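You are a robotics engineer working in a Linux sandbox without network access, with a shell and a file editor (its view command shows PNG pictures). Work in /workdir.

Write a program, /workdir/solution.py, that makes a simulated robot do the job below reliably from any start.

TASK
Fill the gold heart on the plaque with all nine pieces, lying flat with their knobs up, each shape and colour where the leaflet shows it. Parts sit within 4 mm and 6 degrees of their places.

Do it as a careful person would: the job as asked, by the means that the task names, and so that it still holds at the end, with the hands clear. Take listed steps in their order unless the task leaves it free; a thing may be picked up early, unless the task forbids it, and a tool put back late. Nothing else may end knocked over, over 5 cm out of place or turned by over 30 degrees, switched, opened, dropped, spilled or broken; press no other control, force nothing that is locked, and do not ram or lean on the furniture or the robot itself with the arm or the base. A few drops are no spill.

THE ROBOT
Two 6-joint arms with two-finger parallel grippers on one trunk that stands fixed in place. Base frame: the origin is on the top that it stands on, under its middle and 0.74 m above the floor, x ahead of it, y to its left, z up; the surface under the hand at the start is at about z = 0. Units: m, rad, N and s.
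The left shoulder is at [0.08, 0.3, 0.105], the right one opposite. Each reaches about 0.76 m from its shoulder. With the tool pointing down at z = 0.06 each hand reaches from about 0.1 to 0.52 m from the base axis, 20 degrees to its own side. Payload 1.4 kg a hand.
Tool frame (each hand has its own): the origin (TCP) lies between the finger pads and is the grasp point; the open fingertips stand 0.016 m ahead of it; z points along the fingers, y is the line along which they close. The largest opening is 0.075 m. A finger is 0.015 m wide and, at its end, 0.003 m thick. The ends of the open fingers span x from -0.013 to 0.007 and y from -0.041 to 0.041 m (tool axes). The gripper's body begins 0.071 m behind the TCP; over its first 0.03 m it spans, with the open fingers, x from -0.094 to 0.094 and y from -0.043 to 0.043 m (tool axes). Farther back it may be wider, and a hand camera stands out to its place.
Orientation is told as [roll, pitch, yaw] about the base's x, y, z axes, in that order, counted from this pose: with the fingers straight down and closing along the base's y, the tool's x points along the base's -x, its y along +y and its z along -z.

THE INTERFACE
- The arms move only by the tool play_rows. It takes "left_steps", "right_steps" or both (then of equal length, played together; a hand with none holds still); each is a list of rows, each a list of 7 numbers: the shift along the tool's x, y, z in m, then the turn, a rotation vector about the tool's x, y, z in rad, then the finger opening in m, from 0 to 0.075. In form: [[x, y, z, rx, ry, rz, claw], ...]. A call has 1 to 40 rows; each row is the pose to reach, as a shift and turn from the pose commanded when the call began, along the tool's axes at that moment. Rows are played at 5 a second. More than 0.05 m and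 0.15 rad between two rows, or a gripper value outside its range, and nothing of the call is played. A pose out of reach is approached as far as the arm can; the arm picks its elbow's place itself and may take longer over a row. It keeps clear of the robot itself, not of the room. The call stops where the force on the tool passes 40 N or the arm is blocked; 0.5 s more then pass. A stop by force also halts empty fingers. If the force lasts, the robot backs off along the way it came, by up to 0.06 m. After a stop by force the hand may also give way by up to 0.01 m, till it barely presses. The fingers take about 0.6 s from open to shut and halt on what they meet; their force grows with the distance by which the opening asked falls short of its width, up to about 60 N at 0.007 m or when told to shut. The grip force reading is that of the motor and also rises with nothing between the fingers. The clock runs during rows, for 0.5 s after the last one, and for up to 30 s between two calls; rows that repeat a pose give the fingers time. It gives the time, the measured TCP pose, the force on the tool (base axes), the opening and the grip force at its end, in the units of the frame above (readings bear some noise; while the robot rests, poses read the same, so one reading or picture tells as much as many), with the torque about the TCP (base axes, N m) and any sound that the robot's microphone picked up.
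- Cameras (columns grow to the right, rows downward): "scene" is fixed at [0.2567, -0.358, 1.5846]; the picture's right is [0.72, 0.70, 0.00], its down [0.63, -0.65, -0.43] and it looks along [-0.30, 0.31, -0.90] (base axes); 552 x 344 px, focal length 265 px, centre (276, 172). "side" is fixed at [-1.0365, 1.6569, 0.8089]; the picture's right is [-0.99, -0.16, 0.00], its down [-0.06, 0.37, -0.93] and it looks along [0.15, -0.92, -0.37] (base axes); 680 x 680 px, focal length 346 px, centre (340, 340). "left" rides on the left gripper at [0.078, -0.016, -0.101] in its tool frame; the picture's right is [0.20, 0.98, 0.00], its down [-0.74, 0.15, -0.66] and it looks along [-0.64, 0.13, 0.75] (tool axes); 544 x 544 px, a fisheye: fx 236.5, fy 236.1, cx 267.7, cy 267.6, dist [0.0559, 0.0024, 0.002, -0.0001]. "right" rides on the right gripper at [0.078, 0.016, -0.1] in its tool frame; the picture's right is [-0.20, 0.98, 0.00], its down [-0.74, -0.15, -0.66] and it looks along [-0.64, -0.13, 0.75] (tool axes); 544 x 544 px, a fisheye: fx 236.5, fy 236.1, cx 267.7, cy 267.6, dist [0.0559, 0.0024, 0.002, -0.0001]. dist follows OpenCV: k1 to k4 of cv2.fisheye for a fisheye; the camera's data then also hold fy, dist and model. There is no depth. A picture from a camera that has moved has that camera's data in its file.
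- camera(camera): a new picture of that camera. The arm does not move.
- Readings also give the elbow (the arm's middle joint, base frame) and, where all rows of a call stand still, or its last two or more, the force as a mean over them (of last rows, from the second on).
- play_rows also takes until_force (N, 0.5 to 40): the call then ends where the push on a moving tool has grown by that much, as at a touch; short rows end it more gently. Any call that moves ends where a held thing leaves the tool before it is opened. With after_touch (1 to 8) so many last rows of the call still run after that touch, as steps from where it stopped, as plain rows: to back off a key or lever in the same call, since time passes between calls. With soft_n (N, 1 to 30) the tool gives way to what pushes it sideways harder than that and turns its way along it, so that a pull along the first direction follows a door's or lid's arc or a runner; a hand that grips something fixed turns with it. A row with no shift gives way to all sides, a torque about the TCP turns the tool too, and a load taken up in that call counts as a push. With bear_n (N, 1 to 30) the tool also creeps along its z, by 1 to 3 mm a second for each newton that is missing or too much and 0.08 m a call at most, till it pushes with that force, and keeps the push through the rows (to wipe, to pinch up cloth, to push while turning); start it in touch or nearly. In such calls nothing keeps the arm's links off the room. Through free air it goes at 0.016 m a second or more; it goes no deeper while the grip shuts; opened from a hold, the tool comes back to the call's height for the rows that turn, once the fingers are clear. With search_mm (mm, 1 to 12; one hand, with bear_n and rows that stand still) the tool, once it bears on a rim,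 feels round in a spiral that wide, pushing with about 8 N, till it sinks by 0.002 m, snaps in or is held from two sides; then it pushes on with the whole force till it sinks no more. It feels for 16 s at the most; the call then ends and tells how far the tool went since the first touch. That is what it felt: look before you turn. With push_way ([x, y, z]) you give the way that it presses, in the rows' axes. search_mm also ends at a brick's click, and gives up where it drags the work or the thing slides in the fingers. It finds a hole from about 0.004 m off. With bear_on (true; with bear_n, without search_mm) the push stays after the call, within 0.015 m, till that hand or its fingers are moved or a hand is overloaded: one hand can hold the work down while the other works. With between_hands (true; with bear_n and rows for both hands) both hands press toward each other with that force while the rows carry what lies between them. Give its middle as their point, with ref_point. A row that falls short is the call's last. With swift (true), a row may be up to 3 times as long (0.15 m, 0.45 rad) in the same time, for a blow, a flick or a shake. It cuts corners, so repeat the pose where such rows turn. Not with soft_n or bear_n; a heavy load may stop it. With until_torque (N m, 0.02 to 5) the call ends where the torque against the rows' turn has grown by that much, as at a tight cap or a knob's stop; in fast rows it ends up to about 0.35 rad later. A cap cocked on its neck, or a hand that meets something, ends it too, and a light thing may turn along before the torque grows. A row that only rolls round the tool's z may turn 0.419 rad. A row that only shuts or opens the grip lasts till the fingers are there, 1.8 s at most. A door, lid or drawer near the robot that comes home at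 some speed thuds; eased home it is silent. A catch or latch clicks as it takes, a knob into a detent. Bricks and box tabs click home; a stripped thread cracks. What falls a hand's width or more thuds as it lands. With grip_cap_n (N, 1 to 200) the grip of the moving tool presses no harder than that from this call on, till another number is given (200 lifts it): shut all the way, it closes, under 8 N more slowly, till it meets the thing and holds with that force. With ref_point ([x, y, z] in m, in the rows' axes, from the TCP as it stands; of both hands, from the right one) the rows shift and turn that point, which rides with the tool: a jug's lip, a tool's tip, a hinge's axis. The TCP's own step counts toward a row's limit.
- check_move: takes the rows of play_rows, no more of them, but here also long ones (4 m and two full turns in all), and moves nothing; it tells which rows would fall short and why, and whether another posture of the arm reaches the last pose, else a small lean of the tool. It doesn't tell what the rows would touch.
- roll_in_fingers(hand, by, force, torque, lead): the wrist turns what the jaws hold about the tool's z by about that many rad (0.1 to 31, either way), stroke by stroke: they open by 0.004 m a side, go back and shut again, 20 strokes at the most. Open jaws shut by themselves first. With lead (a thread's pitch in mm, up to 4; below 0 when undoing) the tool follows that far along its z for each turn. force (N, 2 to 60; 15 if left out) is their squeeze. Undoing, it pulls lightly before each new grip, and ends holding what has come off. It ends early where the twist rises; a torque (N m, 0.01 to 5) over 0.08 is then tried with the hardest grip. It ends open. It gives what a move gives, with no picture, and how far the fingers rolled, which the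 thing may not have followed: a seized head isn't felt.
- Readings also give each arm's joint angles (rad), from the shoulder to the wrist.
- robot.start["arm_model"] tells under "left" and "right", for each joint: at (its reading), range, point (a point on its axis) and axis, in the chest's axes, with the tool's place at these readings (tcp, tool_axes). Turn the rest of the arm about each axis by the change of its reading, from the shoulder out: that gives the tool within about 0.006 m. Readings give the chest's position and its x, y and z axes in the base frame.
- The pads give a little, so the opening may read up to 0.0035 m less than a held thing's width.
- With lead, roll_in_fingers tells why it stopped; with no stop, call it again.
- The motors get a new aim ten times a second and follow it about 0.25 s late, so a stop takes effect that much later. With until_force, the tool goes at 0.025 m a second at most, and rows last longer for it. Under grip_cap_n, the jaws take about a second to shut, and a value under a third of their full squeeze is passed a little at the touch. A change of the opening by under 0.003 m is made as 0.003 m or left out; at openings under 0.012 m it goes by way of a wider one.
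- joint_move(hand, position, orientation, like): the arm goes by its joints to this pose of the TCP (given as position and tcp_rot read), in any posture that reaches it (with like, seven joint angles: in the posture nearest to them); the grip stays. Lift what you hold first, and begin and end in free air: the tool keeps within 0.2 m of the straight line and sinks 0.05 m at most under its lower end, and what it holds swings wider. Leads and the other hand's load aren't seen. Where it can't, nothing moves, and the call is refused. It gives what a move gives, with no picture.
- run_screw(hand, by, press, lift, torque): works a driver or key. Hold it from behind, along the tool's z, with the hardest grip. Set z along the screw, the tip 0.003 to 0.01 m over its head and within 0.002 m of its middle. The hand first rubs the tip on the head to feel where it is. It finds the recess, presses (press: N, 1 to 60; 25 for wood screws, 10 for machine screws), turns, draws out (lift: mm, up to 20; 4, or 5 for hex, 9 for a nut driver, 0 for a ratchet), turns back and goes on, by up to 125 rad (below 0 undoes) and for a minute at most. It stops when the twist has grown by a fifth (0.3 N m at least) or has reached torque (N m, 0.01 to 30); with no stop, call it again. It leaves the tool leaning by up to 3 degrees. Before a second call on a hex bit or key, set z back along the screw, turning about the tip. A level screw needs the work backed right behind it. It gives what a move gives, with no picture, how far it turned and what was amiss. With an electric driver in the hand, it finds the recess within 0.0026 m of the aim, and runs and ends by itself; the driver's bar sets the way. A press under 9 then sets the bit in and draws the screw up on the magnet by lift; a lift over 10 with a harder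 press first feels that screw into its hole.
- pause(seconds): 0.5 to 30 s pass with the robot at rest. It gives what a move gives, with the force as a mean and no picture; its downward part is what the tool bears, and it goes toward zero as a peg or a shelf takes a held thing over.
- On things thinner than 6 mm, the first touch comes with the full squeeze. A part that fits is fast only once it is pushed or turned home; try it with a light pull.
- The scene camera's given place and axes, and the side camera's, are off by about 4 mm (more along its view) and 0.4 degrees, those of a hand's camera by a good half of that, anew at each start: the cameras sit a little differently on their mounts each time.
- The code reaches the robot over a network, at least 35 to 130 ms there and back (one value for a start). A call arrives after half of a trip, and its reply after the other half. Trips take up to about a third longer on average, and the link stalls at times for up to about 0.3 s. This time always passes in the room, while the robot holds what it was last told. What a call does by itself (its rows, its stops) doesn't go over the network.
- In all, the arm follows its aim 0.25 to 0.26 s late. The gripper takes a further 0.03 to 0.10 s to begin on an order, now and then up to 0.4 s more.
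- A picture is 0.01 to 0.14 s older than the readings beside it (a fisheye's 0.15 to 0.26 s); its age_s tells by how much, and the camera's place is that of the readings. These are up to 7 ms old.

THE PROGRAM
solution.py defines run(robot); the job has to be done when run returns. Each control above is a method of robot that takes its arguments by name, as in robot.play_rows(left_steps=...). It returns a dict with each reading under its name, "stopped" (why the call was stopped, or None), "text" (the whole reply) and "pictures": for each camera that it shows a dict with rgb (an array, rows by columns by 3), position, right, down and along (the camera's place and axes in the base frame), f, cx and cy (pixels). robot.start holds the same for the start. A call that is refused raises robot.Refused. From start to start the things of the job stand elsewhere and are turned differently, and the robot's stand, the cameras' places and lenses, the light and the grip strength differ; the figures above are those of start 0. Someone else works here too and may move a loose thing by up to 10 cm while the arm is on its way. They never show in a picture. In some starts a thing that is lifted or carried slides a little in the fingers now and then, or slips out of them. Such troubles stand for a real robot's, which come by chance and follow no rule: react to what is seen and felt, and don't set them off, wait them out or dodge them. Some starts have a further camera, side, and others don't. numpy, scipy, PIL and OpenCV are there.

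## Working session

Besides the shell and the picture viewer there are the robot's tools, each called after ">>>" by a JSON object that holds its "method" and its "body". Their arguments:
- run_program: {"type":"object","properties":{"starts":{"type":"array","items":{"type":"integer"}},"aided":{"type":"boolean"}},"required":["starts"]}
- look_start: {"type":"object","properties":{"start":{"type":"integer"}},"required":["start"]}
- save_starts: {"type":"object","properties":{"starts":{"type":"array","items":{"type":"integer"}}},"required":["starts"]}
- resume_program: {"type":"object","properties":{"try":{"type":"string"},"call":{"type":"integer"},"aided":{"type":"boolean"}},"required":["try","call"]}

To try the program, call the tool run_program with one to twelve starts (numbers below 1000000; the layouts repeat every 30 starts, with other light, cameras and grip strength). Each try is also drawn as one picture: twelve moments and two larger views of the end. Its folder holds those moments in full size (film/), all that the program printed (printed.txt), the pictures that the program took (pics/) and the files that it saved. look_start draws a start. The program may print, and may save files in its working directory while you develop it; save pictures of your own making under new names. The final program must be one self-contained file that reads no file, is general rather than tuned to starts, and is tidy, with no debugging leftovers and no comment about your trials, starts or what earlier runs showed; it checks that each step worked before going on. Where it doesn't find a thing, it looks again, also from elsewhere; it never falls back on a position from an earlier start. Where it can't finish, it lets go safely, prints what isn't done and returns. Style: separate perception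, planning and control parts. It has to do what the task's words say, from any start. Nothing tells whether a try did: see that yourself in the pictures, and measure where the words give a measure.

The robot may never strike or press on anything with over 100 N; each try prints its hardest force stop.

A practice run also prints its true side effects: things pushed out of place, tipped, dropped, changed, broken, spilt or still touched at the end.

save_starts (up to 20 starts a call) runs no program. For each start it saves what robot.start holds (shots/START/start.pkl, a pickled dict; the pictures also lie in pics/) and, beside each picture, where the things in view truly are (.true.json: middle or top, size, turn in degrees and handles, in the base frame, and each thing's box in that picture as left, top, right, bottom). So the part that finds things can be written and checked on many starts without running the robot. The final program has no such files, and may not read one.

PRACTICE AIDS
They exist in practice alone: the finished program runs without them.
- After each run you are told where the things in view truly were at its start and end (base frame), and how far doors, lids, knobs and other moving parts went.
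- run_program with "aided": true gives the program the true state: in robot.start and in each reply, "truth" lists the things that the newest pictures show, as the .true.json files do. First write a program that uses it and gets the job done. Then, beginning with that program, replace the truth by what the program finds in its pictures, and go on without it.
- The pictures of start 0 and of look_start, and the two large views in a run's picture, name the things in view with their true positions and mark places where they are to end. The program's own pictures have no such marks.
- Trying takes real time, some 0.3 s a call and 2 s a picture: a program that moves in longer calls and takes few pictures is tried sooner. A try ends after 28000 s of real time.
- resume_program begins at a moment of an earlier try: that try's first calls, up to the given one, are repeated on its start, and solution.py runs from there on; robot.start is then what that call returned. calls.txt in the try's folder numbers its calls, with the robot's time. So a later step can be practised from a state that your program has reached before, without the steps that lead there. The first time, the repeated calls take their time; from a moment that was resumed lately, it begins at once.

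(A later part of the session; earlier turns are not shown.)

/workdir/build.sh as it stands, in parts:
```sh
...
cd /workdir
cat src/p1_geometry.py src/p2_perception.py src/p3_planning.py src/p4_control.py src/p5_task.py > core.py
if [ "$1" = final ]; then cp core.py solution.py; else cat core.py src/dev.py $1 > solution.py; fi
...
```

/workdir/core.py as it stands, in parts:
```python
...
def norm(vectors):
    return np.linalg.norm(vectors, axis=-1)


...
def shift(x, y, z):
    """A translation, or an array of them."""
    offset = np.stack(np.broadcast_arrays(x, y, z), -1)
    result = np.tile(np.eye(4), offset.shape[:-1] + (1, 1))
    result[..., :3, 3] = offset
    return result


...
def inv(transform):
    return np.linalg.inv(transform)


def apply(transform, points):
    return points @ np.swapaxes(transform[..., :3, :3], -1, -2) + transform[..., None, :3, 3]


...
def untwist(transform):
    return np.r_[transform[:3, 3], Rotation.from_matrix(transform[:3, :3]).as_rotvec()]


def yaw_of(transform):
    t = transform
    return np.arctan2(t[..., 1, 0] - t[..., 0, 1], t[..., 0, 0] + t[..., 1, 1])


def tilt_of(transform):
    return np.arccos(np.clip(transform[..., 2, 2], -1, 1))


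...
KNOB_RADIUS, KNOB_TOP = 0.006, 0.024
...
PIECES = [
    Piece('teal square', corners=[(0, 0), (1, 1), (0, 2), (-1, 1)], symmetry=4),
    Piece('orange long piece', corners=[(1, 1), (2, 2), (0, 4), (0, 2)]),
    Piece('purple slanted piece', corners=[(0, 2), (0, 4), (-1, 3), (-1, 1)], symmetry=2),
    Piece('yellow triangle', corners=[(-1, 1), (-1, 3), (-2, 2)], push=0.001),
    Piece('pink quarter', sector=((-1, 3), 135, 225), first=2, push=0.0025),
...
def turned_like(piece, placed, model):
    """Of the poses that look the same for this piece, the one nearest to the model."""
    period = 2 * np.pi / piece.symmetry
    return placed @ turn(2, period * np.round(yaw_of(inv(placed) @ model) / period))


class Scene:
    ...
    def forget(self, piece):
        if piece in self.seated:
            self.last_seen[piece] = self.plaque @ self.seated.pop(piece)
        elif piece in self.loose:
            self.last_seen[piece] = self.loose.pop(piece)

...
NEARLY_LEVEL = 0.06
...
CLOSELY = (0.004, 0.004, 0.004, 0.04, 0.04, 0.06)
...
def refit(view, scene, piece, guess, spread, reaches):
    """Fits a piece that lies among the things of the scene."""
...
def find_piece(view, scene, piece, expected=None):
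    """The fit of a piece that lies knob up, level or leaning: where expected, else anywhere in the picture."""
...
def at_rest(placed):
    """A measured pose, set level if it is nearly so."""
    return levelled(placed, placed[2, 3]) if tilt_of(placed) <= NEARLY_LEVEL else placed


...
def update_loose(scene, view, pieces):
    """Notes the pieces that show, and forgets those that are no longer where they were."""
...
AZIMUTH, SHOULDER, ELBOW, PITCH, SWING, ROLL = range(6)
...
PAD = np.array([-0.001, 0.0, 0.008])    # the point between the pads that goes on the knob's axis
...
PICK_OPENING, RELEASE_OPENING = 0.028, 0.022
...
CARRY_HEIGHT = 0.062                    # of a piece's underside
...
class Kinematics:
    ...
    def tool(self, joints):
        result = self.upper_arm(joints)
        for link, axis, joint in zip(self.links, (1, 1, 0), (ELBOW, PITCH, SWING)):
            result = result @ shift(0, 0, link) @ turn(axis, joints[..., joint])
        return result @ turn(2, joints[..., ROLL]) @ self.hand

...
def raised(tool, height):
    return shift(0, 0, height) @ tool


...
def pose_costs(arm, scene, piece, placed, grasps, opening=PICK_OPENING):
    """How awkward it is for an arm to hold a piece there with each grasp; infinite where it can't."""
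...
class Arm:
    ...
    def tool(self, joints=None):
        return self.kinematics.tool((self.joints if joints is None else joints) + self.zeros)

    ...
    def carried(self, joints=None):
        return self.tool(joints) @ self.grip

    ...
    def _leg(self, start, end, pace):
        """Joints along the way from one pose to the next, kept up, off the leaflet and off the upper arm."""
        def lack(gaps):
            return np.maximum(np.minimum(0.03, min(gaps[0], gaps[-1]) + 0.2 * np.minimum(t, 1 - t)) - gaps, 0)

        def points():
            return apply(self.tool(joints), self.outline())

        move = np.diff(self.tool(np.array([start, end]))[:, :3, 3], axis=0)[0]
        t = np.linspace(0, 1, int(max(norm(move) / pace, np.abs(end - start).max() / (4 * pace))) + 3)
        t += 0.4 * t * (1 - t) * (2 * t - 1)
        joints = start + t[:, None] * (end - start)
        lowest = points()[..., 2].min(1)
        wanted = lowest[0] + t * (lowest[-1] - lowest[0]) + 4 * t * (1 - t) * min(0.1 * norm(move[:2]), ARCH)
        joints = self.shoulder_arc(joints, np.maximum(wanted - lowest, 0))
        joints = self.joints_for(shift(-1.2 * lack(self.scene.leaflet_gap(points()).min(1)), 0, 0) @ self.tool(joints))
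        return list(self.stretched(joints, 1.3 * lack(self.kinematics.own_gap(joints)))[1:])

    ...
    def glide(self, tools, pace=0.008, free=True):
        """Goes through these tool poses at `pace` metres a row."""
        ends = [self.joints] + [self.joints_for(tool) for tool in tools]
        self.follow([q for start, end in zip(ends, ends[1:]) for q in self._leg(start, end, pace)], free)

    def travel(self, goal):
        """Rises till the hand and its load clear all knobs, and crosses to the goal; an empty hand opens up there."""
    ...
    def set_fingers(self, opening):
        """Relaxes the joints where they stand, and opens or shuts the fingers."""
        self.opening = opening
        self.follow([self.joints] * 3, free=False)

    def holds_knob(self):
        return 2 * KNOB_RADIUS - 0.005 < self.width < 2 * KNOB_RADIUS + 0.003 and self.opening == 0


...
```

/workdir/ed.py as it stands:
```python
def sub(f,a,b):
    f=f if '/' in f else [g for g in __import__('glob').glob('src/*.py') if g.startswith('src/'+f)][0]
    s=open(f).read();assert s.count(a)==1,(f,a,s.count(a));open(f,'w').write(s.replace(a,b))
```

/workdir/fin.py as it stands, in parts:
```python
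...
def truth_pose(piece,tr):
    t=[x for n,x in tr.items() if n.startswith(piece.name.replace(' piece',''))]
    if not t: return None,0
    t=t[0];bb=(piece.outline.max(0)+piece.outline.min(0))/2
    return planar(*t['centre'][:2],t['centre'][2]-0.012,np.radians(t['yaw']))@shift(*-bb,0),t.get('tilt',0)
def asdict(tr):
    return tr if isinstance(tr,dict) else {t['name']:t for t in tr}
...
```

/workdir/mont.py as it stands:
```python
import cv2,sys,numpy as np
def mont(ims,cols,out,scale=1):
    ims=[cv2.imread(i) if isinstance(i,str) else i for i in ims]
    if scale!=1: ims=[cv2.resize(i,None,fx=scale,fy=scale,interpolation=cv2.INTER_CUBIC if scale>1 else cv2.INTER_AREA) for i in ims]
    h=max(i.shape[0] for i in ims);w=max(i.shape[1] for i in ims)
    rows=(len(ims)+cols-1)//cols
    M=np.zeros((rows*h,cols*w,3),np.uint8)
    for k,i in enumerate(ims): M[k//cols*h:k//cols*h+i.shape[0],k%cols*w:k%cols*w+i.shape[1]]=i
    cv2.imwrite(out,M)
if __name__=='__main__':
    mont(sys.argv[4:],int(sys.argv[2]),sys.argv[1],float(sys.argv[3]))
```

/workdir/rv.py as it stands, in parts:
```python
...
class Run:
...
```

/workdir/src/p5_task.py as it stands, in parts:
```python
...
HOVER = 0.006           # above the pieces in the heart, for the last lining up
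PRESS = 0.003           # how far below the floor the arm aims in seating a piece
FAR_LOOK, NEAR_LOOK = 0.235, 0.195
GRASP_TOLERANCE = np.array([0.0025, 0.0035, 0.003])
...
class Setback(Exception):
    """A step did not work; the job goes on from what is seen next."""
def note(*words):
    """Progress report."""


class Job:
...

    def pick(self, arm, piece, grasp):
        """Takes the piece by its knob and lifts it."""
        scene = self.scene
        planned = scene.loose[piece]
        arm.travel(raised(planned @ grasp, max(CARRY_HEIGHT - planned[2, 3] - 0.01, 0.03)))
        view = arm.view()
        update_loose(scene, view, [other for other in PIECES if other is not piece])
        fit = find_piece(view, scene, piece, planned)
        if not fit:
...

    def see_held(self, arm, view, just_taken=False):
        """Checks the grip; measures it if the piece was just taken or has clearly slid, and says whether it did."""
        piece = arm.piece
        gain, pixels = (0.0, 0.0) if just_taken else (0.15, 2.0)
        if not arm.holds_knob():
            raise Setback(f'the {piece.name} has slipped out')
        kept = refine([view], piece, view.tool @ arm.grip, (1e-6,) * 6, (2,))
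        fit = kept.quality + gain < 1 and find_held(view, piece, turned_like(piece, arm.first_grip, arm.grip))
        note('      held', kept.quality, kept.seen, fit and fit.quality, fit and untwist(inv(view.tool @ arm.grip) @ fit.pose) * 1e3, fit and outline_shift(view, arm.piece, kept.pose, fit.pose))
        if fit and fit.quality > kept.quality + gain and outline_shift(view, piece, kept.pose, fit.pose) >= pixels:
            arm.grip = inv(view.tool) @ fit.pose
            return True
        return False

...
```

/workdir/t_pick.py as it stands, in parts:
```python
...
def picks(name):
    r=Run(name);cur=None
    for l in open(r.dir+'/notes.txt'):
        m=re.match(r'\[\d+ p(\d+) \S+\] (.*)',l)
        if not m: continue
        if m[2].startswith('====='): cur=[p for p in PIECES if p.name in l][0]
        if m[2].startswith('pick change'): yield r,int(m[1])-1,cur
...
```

View /workdir/v/a.png

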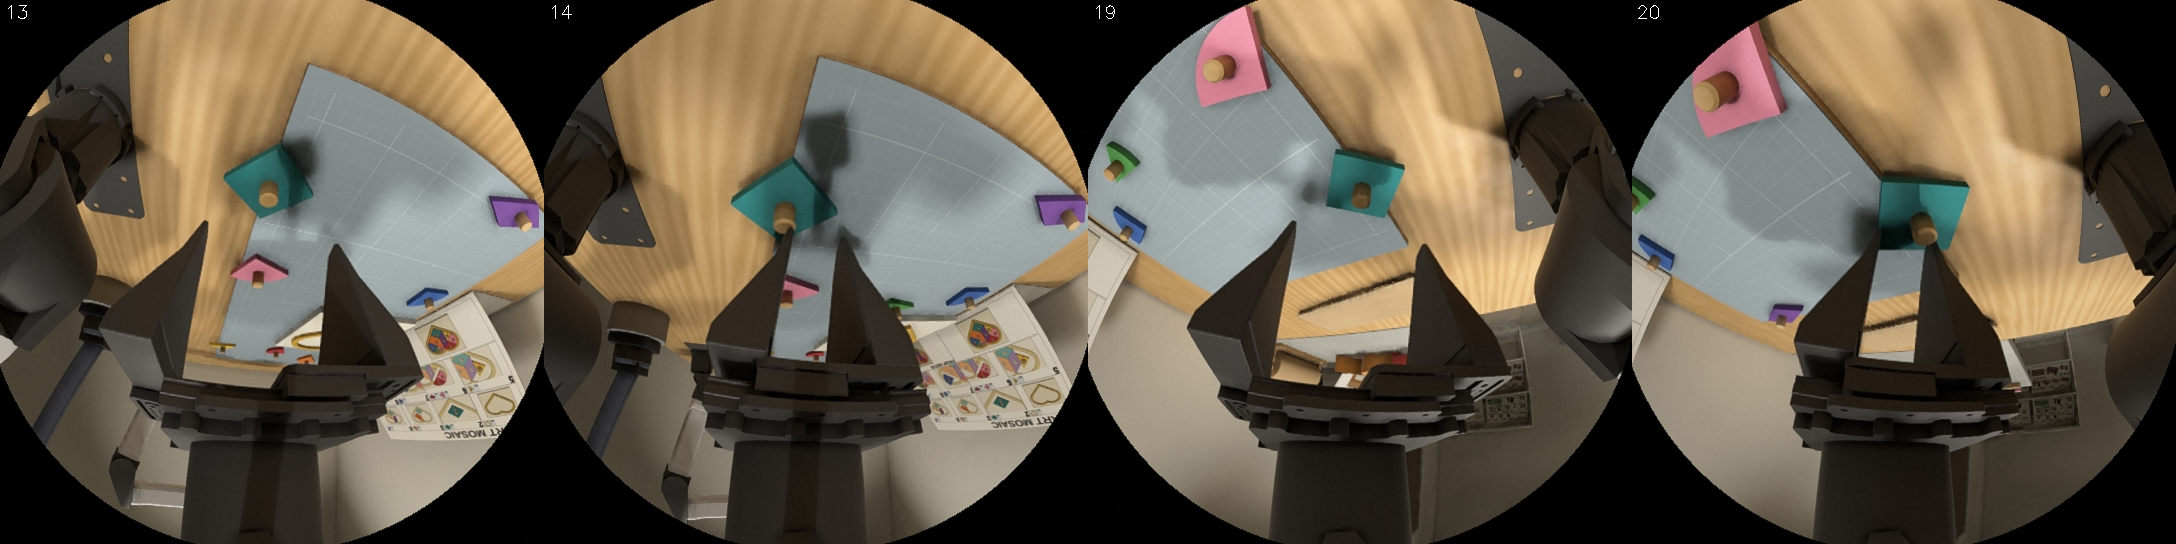

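```bash
cd /workdir && python3 - <<'E'
import cv2,numpy as np
from mont import mont
ims=[cv2.imread(f'runs/022_start137/film/{n}.png') for n in ('03_109s','04_138s')]
print([i.shape for i in ims]);mont(ims,2,'v/a.png')
E
cat src/x_self.py
```

```text
[(400, 640, 3), (400, 640, 3)]


def EXPERIMENT(job):
    import re
    arm = job.arms['left']
    robot = arm.robot
    arm.travel(overview(arm, 0.0))
    here = arm.kinematics.tool(arm.command)
    base = arm.kinematics.base
    out = []
    rng = np.random.default_rng(0)
    cases = [(0, 0.0, y, l, 0.028) for y in GRASP_YAWS for l in np.radians([-32, -16, 0, 20])]
    cases += [(rng.uniform(-1.6, 1.0), rng.uniform(0, 0.09), rng.uniform(-2.1, 2.1), rng.uniform(-0.6, 0.4), rng.choice([0.028, 0.075])) for _ in range(400)]
    for az, h, yaw, lean, opening in cases:
        radii = np.arange(0.25, 0.055, -0.005)
        side = turn(0, rng.normal() * 0.15) if h else np.eye(4)
        tools = np.array([planar(*base, 0, az) @ shift(r, 0, MAT_TOP + h) @ side @ grasp_pose(yaw, lean) for r in radii])
        rows = [[*untwist(inv(here) @ t).tolist(), float(opening)] for t in tools]
        try:
            reply = robot.check_move(left_steps=rows)
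        except robot.Refused as e:
            out.append(dict(case=(az, h, yaw, lean, opening), tools=tools, text='REFUSED ' + str(e)))
            continue
        out.append(dict(case=(az, h, yaw, lean, opening), tools=tools, text=reply['text']))
    pickle.dump(dict(out=out, kin=vars(arm.kinematics)), open('self.pkl', 'wb'))
```

View /workdir/v/a.png

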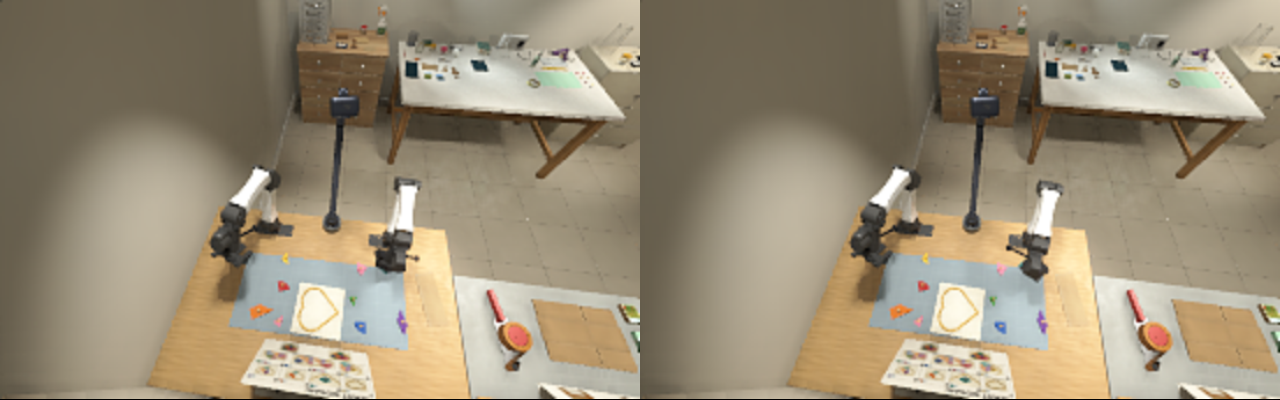

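```bash
cd /workdir && cat > q.py <<'E'
from t_pick import *
R=[]
for name in sorted(d.split('/')[-1] for a in ('020','021','022') for d in glob.glob(f'runs/{a}*')):
    for r,i,p in picks(name):
        for j in (i,i+1):
            h=r.shots[j]
            if j+1>=len(r.shots) or (j>i and h['opening']>0.04): continue
            T,tl=truth_pose(p,asdict(h['truth']));E=r.shots[j+1]['loose'].get(p.name)
            a=r.arms[h['side']]
            if E is None and r.shots[j+1]['piece']==p.name and j>i: E=a.tool(h['joints'])@r.shots[j+1]['grip']
            if T is None or E is None or tl>3 or p.symmetry==1 and abs(yaw_of(inv(T)@E))>0.3: continue
            q=h['joints'];e=E[:3,3]-T[:3,3];u=np.array([np.cos(q[0]),np.sin(q[0])])
            if norm(e)>0.03: continue
            lever=np.sin(np.cumsum(q[1:3]))@a.kinematics.links[:2]
            R.append((np.degrees(q[1]),lever*1e3,e[:2]@u*1e3,np.cross(u,e[:2])*1e3,e[2]*1e3,j-i,int(name.split('start')[1]),j,np.degrees(q[1:4].sum())))
R=np.array(R);np.save('q.npy',R)
for lo in range(-35,75,10):
    m=(R[:,0]>=lo)&(R[:,0]<lo+10)
    if m.any(): print(lo,m.sum(),'lever',R[m,1].mean().round(),'mean',R[m,2:5].mean(0),'sd',R[m,2:5].std(0))
print(R[R[:,0]<-14][np.argsort(R[R[:,0]<-14][:,0])])
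E
python3 q.py 2>&1 | grep -v Warn
```

```text
  R.append((np.degrees(q[1]),lever*1e3,e[:2]@u*1e3,np.cross(u,e[:2])*1e3,e[2]*1e3,j-i,int(name.split('start')[1]),j,np.degrees(q[1:4].sum())))
-35 9 lever 128.0 mean [2.  0.7 0.1] sd [6.3 5.1 0.8]
-25 41 lever 163.0 mean [-0.5  0.3  0.2] sd [9.3 4.  1. ]
-15 64 lever 193.0 mean [-0.6  2.8  0. ] sd [8.3 6.2 1.5]
-5 66 lever 240.0 mean [-0.3 -0.  -0.3] sd [7.7 6.1 1.4]
5 105 lever 288.0 mean [ 0.1 -0.2 -0.3] sd [8.7 5.2 1.2]
15 83 lever 336.0 mean [-1.   2.  -1.1] sd [8.9 8.7 1.3]
25 117 lever 381.0 mean [1.3 0.4 0.2] sd [8.7 5.9 2.3]
35 166 lever 421.0 mean [ 1.4 -1.5  1. ] sd [7.3 6.9 2.2]
45 45 lever 446.0 mean [ 0.9 -0.7  2.6] sd [7.1 7.3 2.5]
55 1 lever 469.0 mean [-2.8  0.7  4.9] sd [0. 0. 0.]
[[-31.4 114.6  11.1  -2.7   0.2   0.  137.   19.  172.6]
 [-28.1 126.9   2.1   3.1   1.1   0.   60.   12.  166.4]
 [-27.8 124.9   9.4  -5.8  -1.8   1.  137.   14.  175.2]
 [-27.  131.7  -5.    9.1  -0.3   0.   63.   48.  178.3]
 [-26.8 132.5  10.2  -5.7  -0.1   0.  137.   13.  179.9]
 [-26.5 133.7  -4.8   8.2   0.    0.  123.   49.  178.3]
 [-26.4 133.2  -3.5  -0.7   0.3   0.  138.   12.  179.4]
 [-26.2 126.8   1.7   2.4   1.1   1.   60.   13.  166.3]
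 [-25.1 130.8  -3.4  -1.1   0.5   1.  138.   13.  178.8]
 [-24.4 141.9   8.9  -5.3  -0.9   0.   77.   13.  184.5]
 [-24.3 134.5   8.5  -6.2  -0.8   1.   77.   14.  184.5]
 [-24.3 133.9  -5.2   8.4  -0.9   1.   63.   49.  178.6]
 [-24.3 134.   -6.5   7.2  -0.6   1.  123.   50.  178.4]
 [-24.2 142.6  -8.   -6.    3.8   0.  101.   48.  177.6]
 [-23.7 144.9   0.7   3.    0.2   0.  120.   12.  169.6]
 [-22.3 141.8  -7.7  -5.6   3.1   1.  101.   49.  177.9]
 [-21.8 152.4  -7.8   6.2  -0.7   0.   94.   12.  178.5]
 [-21.7 144.3   0.2   2.7  -0.3   1.  120.   13.  169.6]
 [-20.7 156.5   7.   -1.8   2.6   0.   86.   51.  181.8]
 [-20.3 158.4 -10.2   2.8  -0.9   0.   91.   12.  178.3]
 [-19.8 150.7  -7.    5.6  -0.5   1.   94.   13.  177.8]
 [-19.8 159.9   2.5  -2.5  -0.5   0.   82.   39.  180. ]
 [-19.5 151.4 -10.7   2.   -0.1   1.   91.   13.  178.2]
 [-18.8 164.2   1.7  -3.2  -0.5   0.   82.   39.  181.1]
 [-18.7 165.5  -2.    4.8   0.7   0.  101.   39.  172.1]
 [-18.6 166.   14.6  -0.4  -0.4   0.  126.   12.  179.2]
 [-17.8 169.8 -16.8   4.   -0.3   0.  125.   52.  176.2]
 [-17.7 158.6   2.2  -1.7  -0.4   1.   82.   40.  180.4]
 [-17.7 159.    8.8  -1.3   0.7   1.   86.   52.  181.7]
 [-17.4 169.7  10.1  -4.1   0.3   0.  137.   75.  174.5]
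 [-17.4 162.   -2.2   5.    0.6   1.  101.   40.  172.2]
 [-17.3 171.7 -17.8   4.   -0.3   0.   65.   50.  176.5]
 [-17.1 161.    2.4  -2.9  -0.4   1.   82.   40.  180.8]
 [-16.7 172.8  -6.   -1.9  -0.2   0.  111.   12.  178.9]
 [-16.3 175.8  -2.2   2.6   0.2   0.  109.   41.  172.4]
 [-16.2 175.4  -7.2   6.9   0.6   0.  135.   47.  177.5]
 [-16.2 176.    1.1   1.1   1.    0.  120.   41.  173. ]
 [-16.1 166.6 -17.9   3.   -0.9   1.   65.   51.  175.8]
 [-16.  166.5  15.3  -1.    0.3   1.  126.   13.  178.3]
 [-15.9 174.6  -3.8  -0.7   0.    0.   78.   12.  188.4]
 [-15.8 176.8  11.8  -1.8   0.3   0.   70.   61.  182.4]
 [-15.6 177.4   8.6  -4.4   0.1   0.   77.   66.  175.7]
 [-15.6 177.5  12.9  -2.4  -0.    0.  100.   60.  182.5]
 [-15.5 178.   13.6  -2.6   0.1   0.   10.   58.  182.7]
 [-15.4 169.3 -17.4   3.2  -1.    1.  125.   53.  176.3]
 [-15.3 178.9   2.1  -2.7   0.4   0.  136.   55.  180.5]
 [-15.3 167.7  -5.5  -1.2   0.3   1.  111.   13.  178.4]
 [-15.2 179.1  13.6  -3.2   0.6   0.   10.   56.  183.1]
 [-15.2 179.7   2.   -3.3   0.    0.   76.   63.  180.9]
 [-15.1 180.1  -6.7   4.4   1.3   0.  122.   55.  177.9]
 [-15.  171.4  -0.9   4.2  -1.8   1.  109.   42.  172.3]
 [-15.  181.5   5.7  -1.5  -8.7   0.  132.   38.  164.9]
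 [-14.8 166.   -3.3  -0.5   0.2   1.   78.   13.  187.5]
 [-14.4 183.4  -9.    0.4   1.3   0.   62.   51.  178.2]
 [-14.3 183.9  15.3  -7.4   1.5   0.  126.   39.  171.1]
 [-14.2 184.    1.9   0.1   0.4   0.  109.   50.  180.4]
 [-14.2 171.5   9.5  -3.    0.    1.   77.   67.  174.4]]
```

```bash
cd /workdir && cat > q.py <<'E'
from rv import *
for name in sorted(d.split('/')[-1] for a in ('020','021','022') for d in glob.glob(f'runs/{a}*')):
    r=Run(name);out=[]
    for m in r.log['moves']:
        if not m['free'] and len(m['path'])>3:
            a=r.arms[m['side']];P=a.tool(m['path'])[:,:3,3];P=P[P[:,2]<P[-1,2]+0.022]
            if len(P)>2 and P[0,2]>P[-1,2]+0.004:
                u=(P[-1]-P[0])/norm(P[-1]-P[0]);d=norm(np.cross(P-P[0],u)).max();h=norm(P[:,:2]-P[-1,:2]).max()
                if d>0.003: out.append((m['call'],round(d*1e3),round(h*1e3)))
    if out: print(name,out)
E
python3 q.py
```

```text
020_start10 [(193, 3, 4), (219, 3, 8)]
020_start63 [(180, 7, 7)]
020_start67 [(130, 7, 12), (132, 5, 11)]
020_start73 [(301, 3, 5), (313, 4, 10)]
020_start76 [(145, 3, 5), (259, 5, 5)]
020_start77 [(31, 12, 17)]
020_start78 [(29, 5, 7)]
020_start82 [(222, 5, 13), (289, 5, 13), (354, 6, 13), (418, 6, 13), (481, 5, 13), (546, 6, 13), (613, 6, 13), (678, 6, 13), (743, 5, 13), (799, 3, 5)]
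020_start86 [(142, 3, 4)]
021_start10 [(123, 3, 6), (266, 5, 5)]
021_start100 [(97, 4, 4)]
021_start101 [(55, 9, 9), (136, 7, 10), (213, 15, 18)]
021_start104 [(176, 3, 3)]
021_start109 [(164, 5, 5), (259, 4, 4)]
021_start70 [(125, 5, 8)]
021_start94 [(128, 16, 28), (130, 9, 24)]
022_start123 [(185, 6, 6)]
022_start125 [(111, 3, 4), (252, 3, 5)]
022_start127 [(132, 9, 11), (134, 7, 11)]
022_start132 [(237, 3, 3)]
022_start137 [(31, 12, 22), (33, 12, 28), (35, 14, 30), (37, 13, 34), (45, 11, 18), (53, 4, 4), (55, 5, 5), (279, 4, 3)]
022_start138 [(29, 11, 19), (77, 4, 4), (219, 4, 4)]
```

```bash
cd /workdir && python3 - <<'E'
from ed import sub
sub('p4', """            return np.maximum(np.minimum(0.03, min(gaps[0], gaps[-1]) + 0.2 * np.minimum(t, 1 - t)) - gaps, 0)
""", """            margin = 0.2 * np.minimum(t, 1 - t) if crossing else 0
            return np.maximum(np.minimum(0.03, min(gaps[0], gaps[-1]) + margin) - gaps, 0)
""")
sub('p4', """        t = np.linspace(0, 1, int(max(""", """        crossing = norm(move[:2]) > 0.04 or abs(end[ROLL] - start[ROLL]) > 0.4
        t = np.linspace(0, 1, int(max(""")
s=open('src/p5_task.py').read()
a=s.index('    def pick(self');b=s.index('    def see_held(')
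s=s[:a]+'''    def hover(self, arm, piece, grasp):
        """Brings the hand over the piece and measures anew where that lies."""
        scene = self.scene
        planned = scene.loose[piece]
        arm.travel(raised(planned @ grasp, max(CARRY_HEIGHT - planned[2, 3] - 0.01, 0.03)))
        view = arm.view()
        update_loose(scene, view, [other for other in PIECES if other is not piece])
        fit = find_piece(view, scene, piece, planned)
        if not fit:
            scene.forget(piece)
            raise Setback(f'the {piece.name} is not where it was')
        placed = scene.loose[piece] = turned_like(piece, at_rest(fit.pose), planned)
        change = untwist(inv(planned) @ placed)
        note('pick change', change * 1e3, fit.quality, fit.seen)
        moved = norm(change[:3]) > 0.02 or norm(change[3:]) > 0.25
        if moved or np.isinf(pose_costs(arm, scene, piece, placed, grasp[None])):
            raise Setback(f'the {piece.name} needs another grasp')

    def straddle(self, arm, piece, grasp):
        """Lowers the fingers on both sides of the knob, by sight; gives the piece's pose in the tool frame."""
        def pad_offset(tool):
            return apply(inv(tool) @ view.tool, PAD[None])[0] - PAD

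        scene, placed = self.scene, self.scene.loose[piece]
        stops = [0.0] * 4
        if tilt_of(placed) > NEARLY_LEVEL:      # a touch would tip it: the hand stops short first and holds it higher
            stops, grasp = [0.008] + stops, shift(0, 0, 0.003) @ grasp
        arm.opening, aim, above = PICK_OPENING, grasp, OVER_KNOB
        for short in stops:
            aimed = placed @ shift(0, 0, short) @ aim
            arm.glide([placed @ shift(0, 0, above) @ aim, aimed], 0.005, free=False)
            view = arm.view()
            fit = refit(view, scene, piece, placed, CLOSELY, (8, 5, 3, 2))
            if fit.quality < 0.55 or fit.seen < 0.2:
                note(fit.quality, fit.seen)
                break
            placed = scene.loose[piece] = at_rest(fit.pose)
            miss = pad_offset(placed @ grasp)
            note('grasp miss', miss * 1e3, fit.quality, fit.seen)
            if (np.abs(miss) < GRASP_TOLERANCE * (1.7 if short is stops[-1] else 1)).all():
                return inv(view.tool) @ placed
            if abs(miss[1]) < (PICK_OPENING / 2 - KNOB_RADIUS):
                aim, above = aim @ shift(*-0.6 * np.clip(pad_offset(aimed), -0.005, 0.005)), 0.007
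            else:
                above = OVER_KNOB
        scene.forget(piece)
        raise Setback(f'the fingers do not get round the knob of the {piece.name}')

    def pick(self, arm, piece, grasp):
        """Takes the piece by its knob and lifts it."""
        self.hover(arm, piece, grasp)
        grip = self.straddle(arm, piece, grasp)
        arm.set_fingers(0.0)
        self.scene.forget(piece)
        arm.piece, arm.grip, arm.first_grip = piece, grip, grip
        if not arm.holds_knob():
            raise Setback(f'the fingers did not shut on the knob of the {piece.name}')
        arm.glide([raised(arm.tool(), max(CARRY_HEIGHT - arm.carried()[2, 3], 0.03))], 0.012)
        self.see_held(arm, arm.view(), just_taken=True)

'''+s[b:]
s=s.replace("""        for short in stops:
            aimed""","""        for number, short in enumerate(stops, 1):
            aimed""").replace("(1.7 if short is stops[-1] else 1)","(1 if number < len(stops) else 1.7)").replace("< (PICK_OPENING / 2 - KNOB_RADIUS):","< PICK_OPENING / 2 - KNOB_RADIUS:")
s=s.replace("PRESS = 0.003 ","OVER_KNOB = 0.026       # above the grasp, where the fingertips clear the knob\nPRESS = 0.003 ")
open('src/p5_task.py','w').write(s)
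E
./build.sh; python3 t_path.py 2>&1 | tail -5; grep -B12 "NOT CONF" runs/022_start137/notes.txt | head -1 | cut -c1-150; grep -A12 "===== yellow" runs/022_start137/notes.txt | head -34 | cut -c1-120; grep -A12 "===== blue" runs/022_start138/notes.txt | head -14 | cut -c1-120
```

```text
1769 solution.py
 [ -34.    61.9   35.6   32.9   19.6   -0.1    6.     4.2   32.2    0.     0. ]
 [ -28.    62.9   48.9   45.5   40.2   39.4    6.     5.    44.3    0.     0. ]
 [ -11.2   83.4  140.6   98.6  112.7  126.8   12.    25.3  182.5    0.     0. ]
 [  -5.   138.2  265.9  161.   193.5  226.2   26.5   32.5  504.7   12.3   74.9]
 [  -4.3 1000.   306.1  201.2  238.3  297.8   39.    33.6  648.9   35.9  104.1]]
[160 p61 383s]       flat teal square 0.98 0.93 [-0.2 -0.7  0.4  5.7 -2.1 -2.1] 0.6
[125 p48 314s] ===== yellow triangle left spot None cost 6.92
[127 p49 319s] pick change [ -2.5   5.    6.4   0.    0.  -20.9] 0.95 0.84
[129 p50 325s] grasp miss [-2.2  2.6 -0.8] 0.95 0.79
[132 p51 328s]       held 0.28 0.23 0.94 [ -0.4  -2.5   0.2  -2.1  -1.3 -44.2] 1.92
[134 p52 333s]       held 0.91 0.72 False False False
[136 p53 335s]       held 0.88 0.7 False False False
[136 p53 335s]    crossing [  2.5  -0.9   0.9  10.4 -11.    4.3] above 11.38
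[137 p53 338s]    crossing [ 1.  -1.6  0.3 -1.9  3.  -1. ] above 2.22
[138 p53 340s]    crossing [ 0.4  0.7  0.3 -3.6  1.   3.3] above 6.8
[139 p54 340s]       held 0.89 0.71 False False False
[139 p54 340s]    crossing [ 0.9  0.4  0.4 -3.9 -0.3  3.3] above 6.83
[140 p54 342s] dipped [ -7.9   0.5   5.6  -1.  165.2   3.1]
[141 p54 344s] dipped [ -7.4   1.3   1.7   3.4 159.2   3.2]
--
[166 p64 392s] ===== yellow triangle right spot None cost 3.72
[168 p65 400s] pick change [-1.   0.8 -0.9  0.   0.  -5. ] 0.79 0.86
[170 p66 406s] grasp miss [2.5 1.8 1.1] 0.82 0.46
[172 p67 408s] grasp miss [-6.1 -0.5 -6.3] 0.97 0.82
[174 p68 411s] grasp miss [ 1.8 -1.2  1.8] 0.93 0.53
[177 p69 415s]       held 0.49 0.38 0.87 [ -0.2   1.4  -0.1   1.3  -1.9 -28.7] 0.83
[179 p70 417s]       held 0.97 0.76 False False False
[181 p71 420s]       held 1.0 0.79 False False False
[181 p71 420s]    crossing [ 3.5  1.6  0.5 14.8  5.6  6. ] above 2.61
[182 p71 422s]    crossing [ 0.4  0.3 -0.1  0.1 -0.5 -3.8] above 5.99
[183 p72 422s]       held 0.97 0.76 False False False
[183 p72 422s]    crossing [ 0.3 -0.1 -0.2 -0.2  1.4 -6.4] above 7.61
[184 p72 425s] dipped [ -8.8   0.2   3.3   4.4 173.6  -6.8]
[183 p65 371s] ===== blue quarter left spot None cost 1.53
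[186 p66 380s] pick change [  4.2  -1.2   1.1   0.    0.  -15.4] 1.0 0.98
[188 p67 384s] grasp miss [-0.2 -0.3 -0.3] 1.0 0.61
[191 p68 388s]       held 1.0 0.68 False False False
[193 p69 392s]       held 1.0 0.68 False False False
[195 p70 394s]       held 0.97 0.66 False False False
[195 p70 394s]    crossing [  5.    0.2   1.1 -23.2 -15.4  -8.1] above 12.51
[196 p70 397s]    crossing [1.5 0.7 0.3 5.  2.3 6.9] above 4.16
[197 p70 399s]    crossing [ 1.2 -0.1  0.3  0.3 -0.5  1.6] above 4.11
[198 p70 400s]    crossing [-0.2 -0.7  0.  -0.1  0.6  0. ] above 2.7
[199 p70 402s]    crossing [-0.3 -0.3  0.  -1.5  0.6  2.8] above 3.87
[200 p71 402s]       held 0.98 0.67 False False False
[200 p71 402s]    crossing [-3.  -1.6 -0.4 -4.6 -0.9  9.6] above 4.46
--
```

```bash
cd /workdir && tail -22 t_path.py | cut -c1-260; python3 t_path.py 2>&1 | tail -12
```

```text
    r=Run(d.split('/')[1])
    for m in r.log['moves']:
        if not m['free'] or len(m['path'])<6: continue
        nxt=[i for i,h in enumerate(r.shots) if h['call']>=m['call'] and h['side']==m['side']]
        if not nxt: continue
        h=r.shots[nxt[0]]
        if h['mat'] is None or m['opening']==0 and not h['piece']: continue
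        a0=r.arms[m['side']]
        if norm(a0.tool(m['path'][-1])[:2,3]-a0.tool(m['start'])[:2,3])<0.03: continue
        for tag,mod in (('old',core_old),('new',core)):
            a=mod.Arm.__new__(mod.Arm);a.kinematics=mod.Kinematics.__new__(mod.Kinematics);vars(a.kinematics).update(vars(a0.kinematics))
            a.zeros=a0.zeros;a.joints=m['start'];a.opening=m['opening'];a.piece=BY[h['piece']] if m['opening']==0 else None;a.grip=h['grip'];a.scene=r.scene(nxt[0])
            got=[];a.follow=lambda path,free=True:got.extend(path)
            a.travel(a.tool(m['path'][-1]));P=np.array(got);k=a.kinematics
            over=np.maximum(P-k.high,k.low-P).max();P=np.clip(P,k.low+.01,k.high-.01)
            T=a.tool(P);pts=apply(T,a.outline());mv=norm(T[:,:2,3]-a.tool(m['start'])[:2,3]);me=norm(T[:,:2,3]-T[-1,:2,3]);mid=(mv>0.015)&(me>0.015)
            low=pts[mid][...,2].min() if mid.any() else 1
            rows[tag].append((np.degrees(over),low*1e3,a.scene.leaflet_gap(pts).min()*1e3,k.own_gap(P).min()*1e3,stand_gap(a,pts).min()*1e3,a.scene.room_gap(pts).min()*1e3,len(P),norm(np.diff(T[:,:3,3],axis=0)).max()*1e3,norm(np.diff(T[:,:3,3],axis=0)).sum()*1
              np.degrees(tilt_of(T@a.grip).max()) if a.piece else 0,(pts[...,2].min(1).max()*1e3) if a.piece else 0))
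print('over low leaflet own stand room rows step length tilt high')
for tag,x in rows.items():
    x=np.array(x);print(tag,len(x));print(np.percentile(x,[0,0.5,2,50,98,100],axis=0))
 [ -34.1   58.7   35.6   32.4   19.6   -0.4    6.     4.4   32.8    0.     0. ]
 [ -28.    60.5   49.    45.5   40.2   39.4    6.     5.3   43.7    0.     0. ]
 [ -11.2   77.7  139.2   98.3  112.   125.6   12.    25.   183.1    0.     0. ]
 [  -4.7  136.6  265.5  164.5  196.1  225.    26.5   31.8  494.8    9.7   63.8]
 [  17.  1000.   306.1  201.8  238.2  297.2   39.    33.6  632.3   30.7   67.1]]
new 1175
[[ -42.2   60.1   27.7   26.9  -11.2  -34.9    6.     3.7   28.4    0.     0. ]
 [ -34.    61.9   35.6   32.9   19.6   -0.1    6.     4.2   32.2    0.     0. ]
 [ -28.    62.9   48.9   45.5   40.2   39.4    6.     5.    44.3    0.     0. ]
 [ -11.2   83.4  140.6   98.6  112.7  126.8   12.    25.3  182.5    0.     0. ]
 [  -5.   138.2  265.9  161.   193.5  226.2   26.5   32.5  504.7   12.3   74.9]
 [  -4.3 1000.   306.1  201.2  238.3  297.8   39.    33.6  648.9   35.9  104.1]]
```

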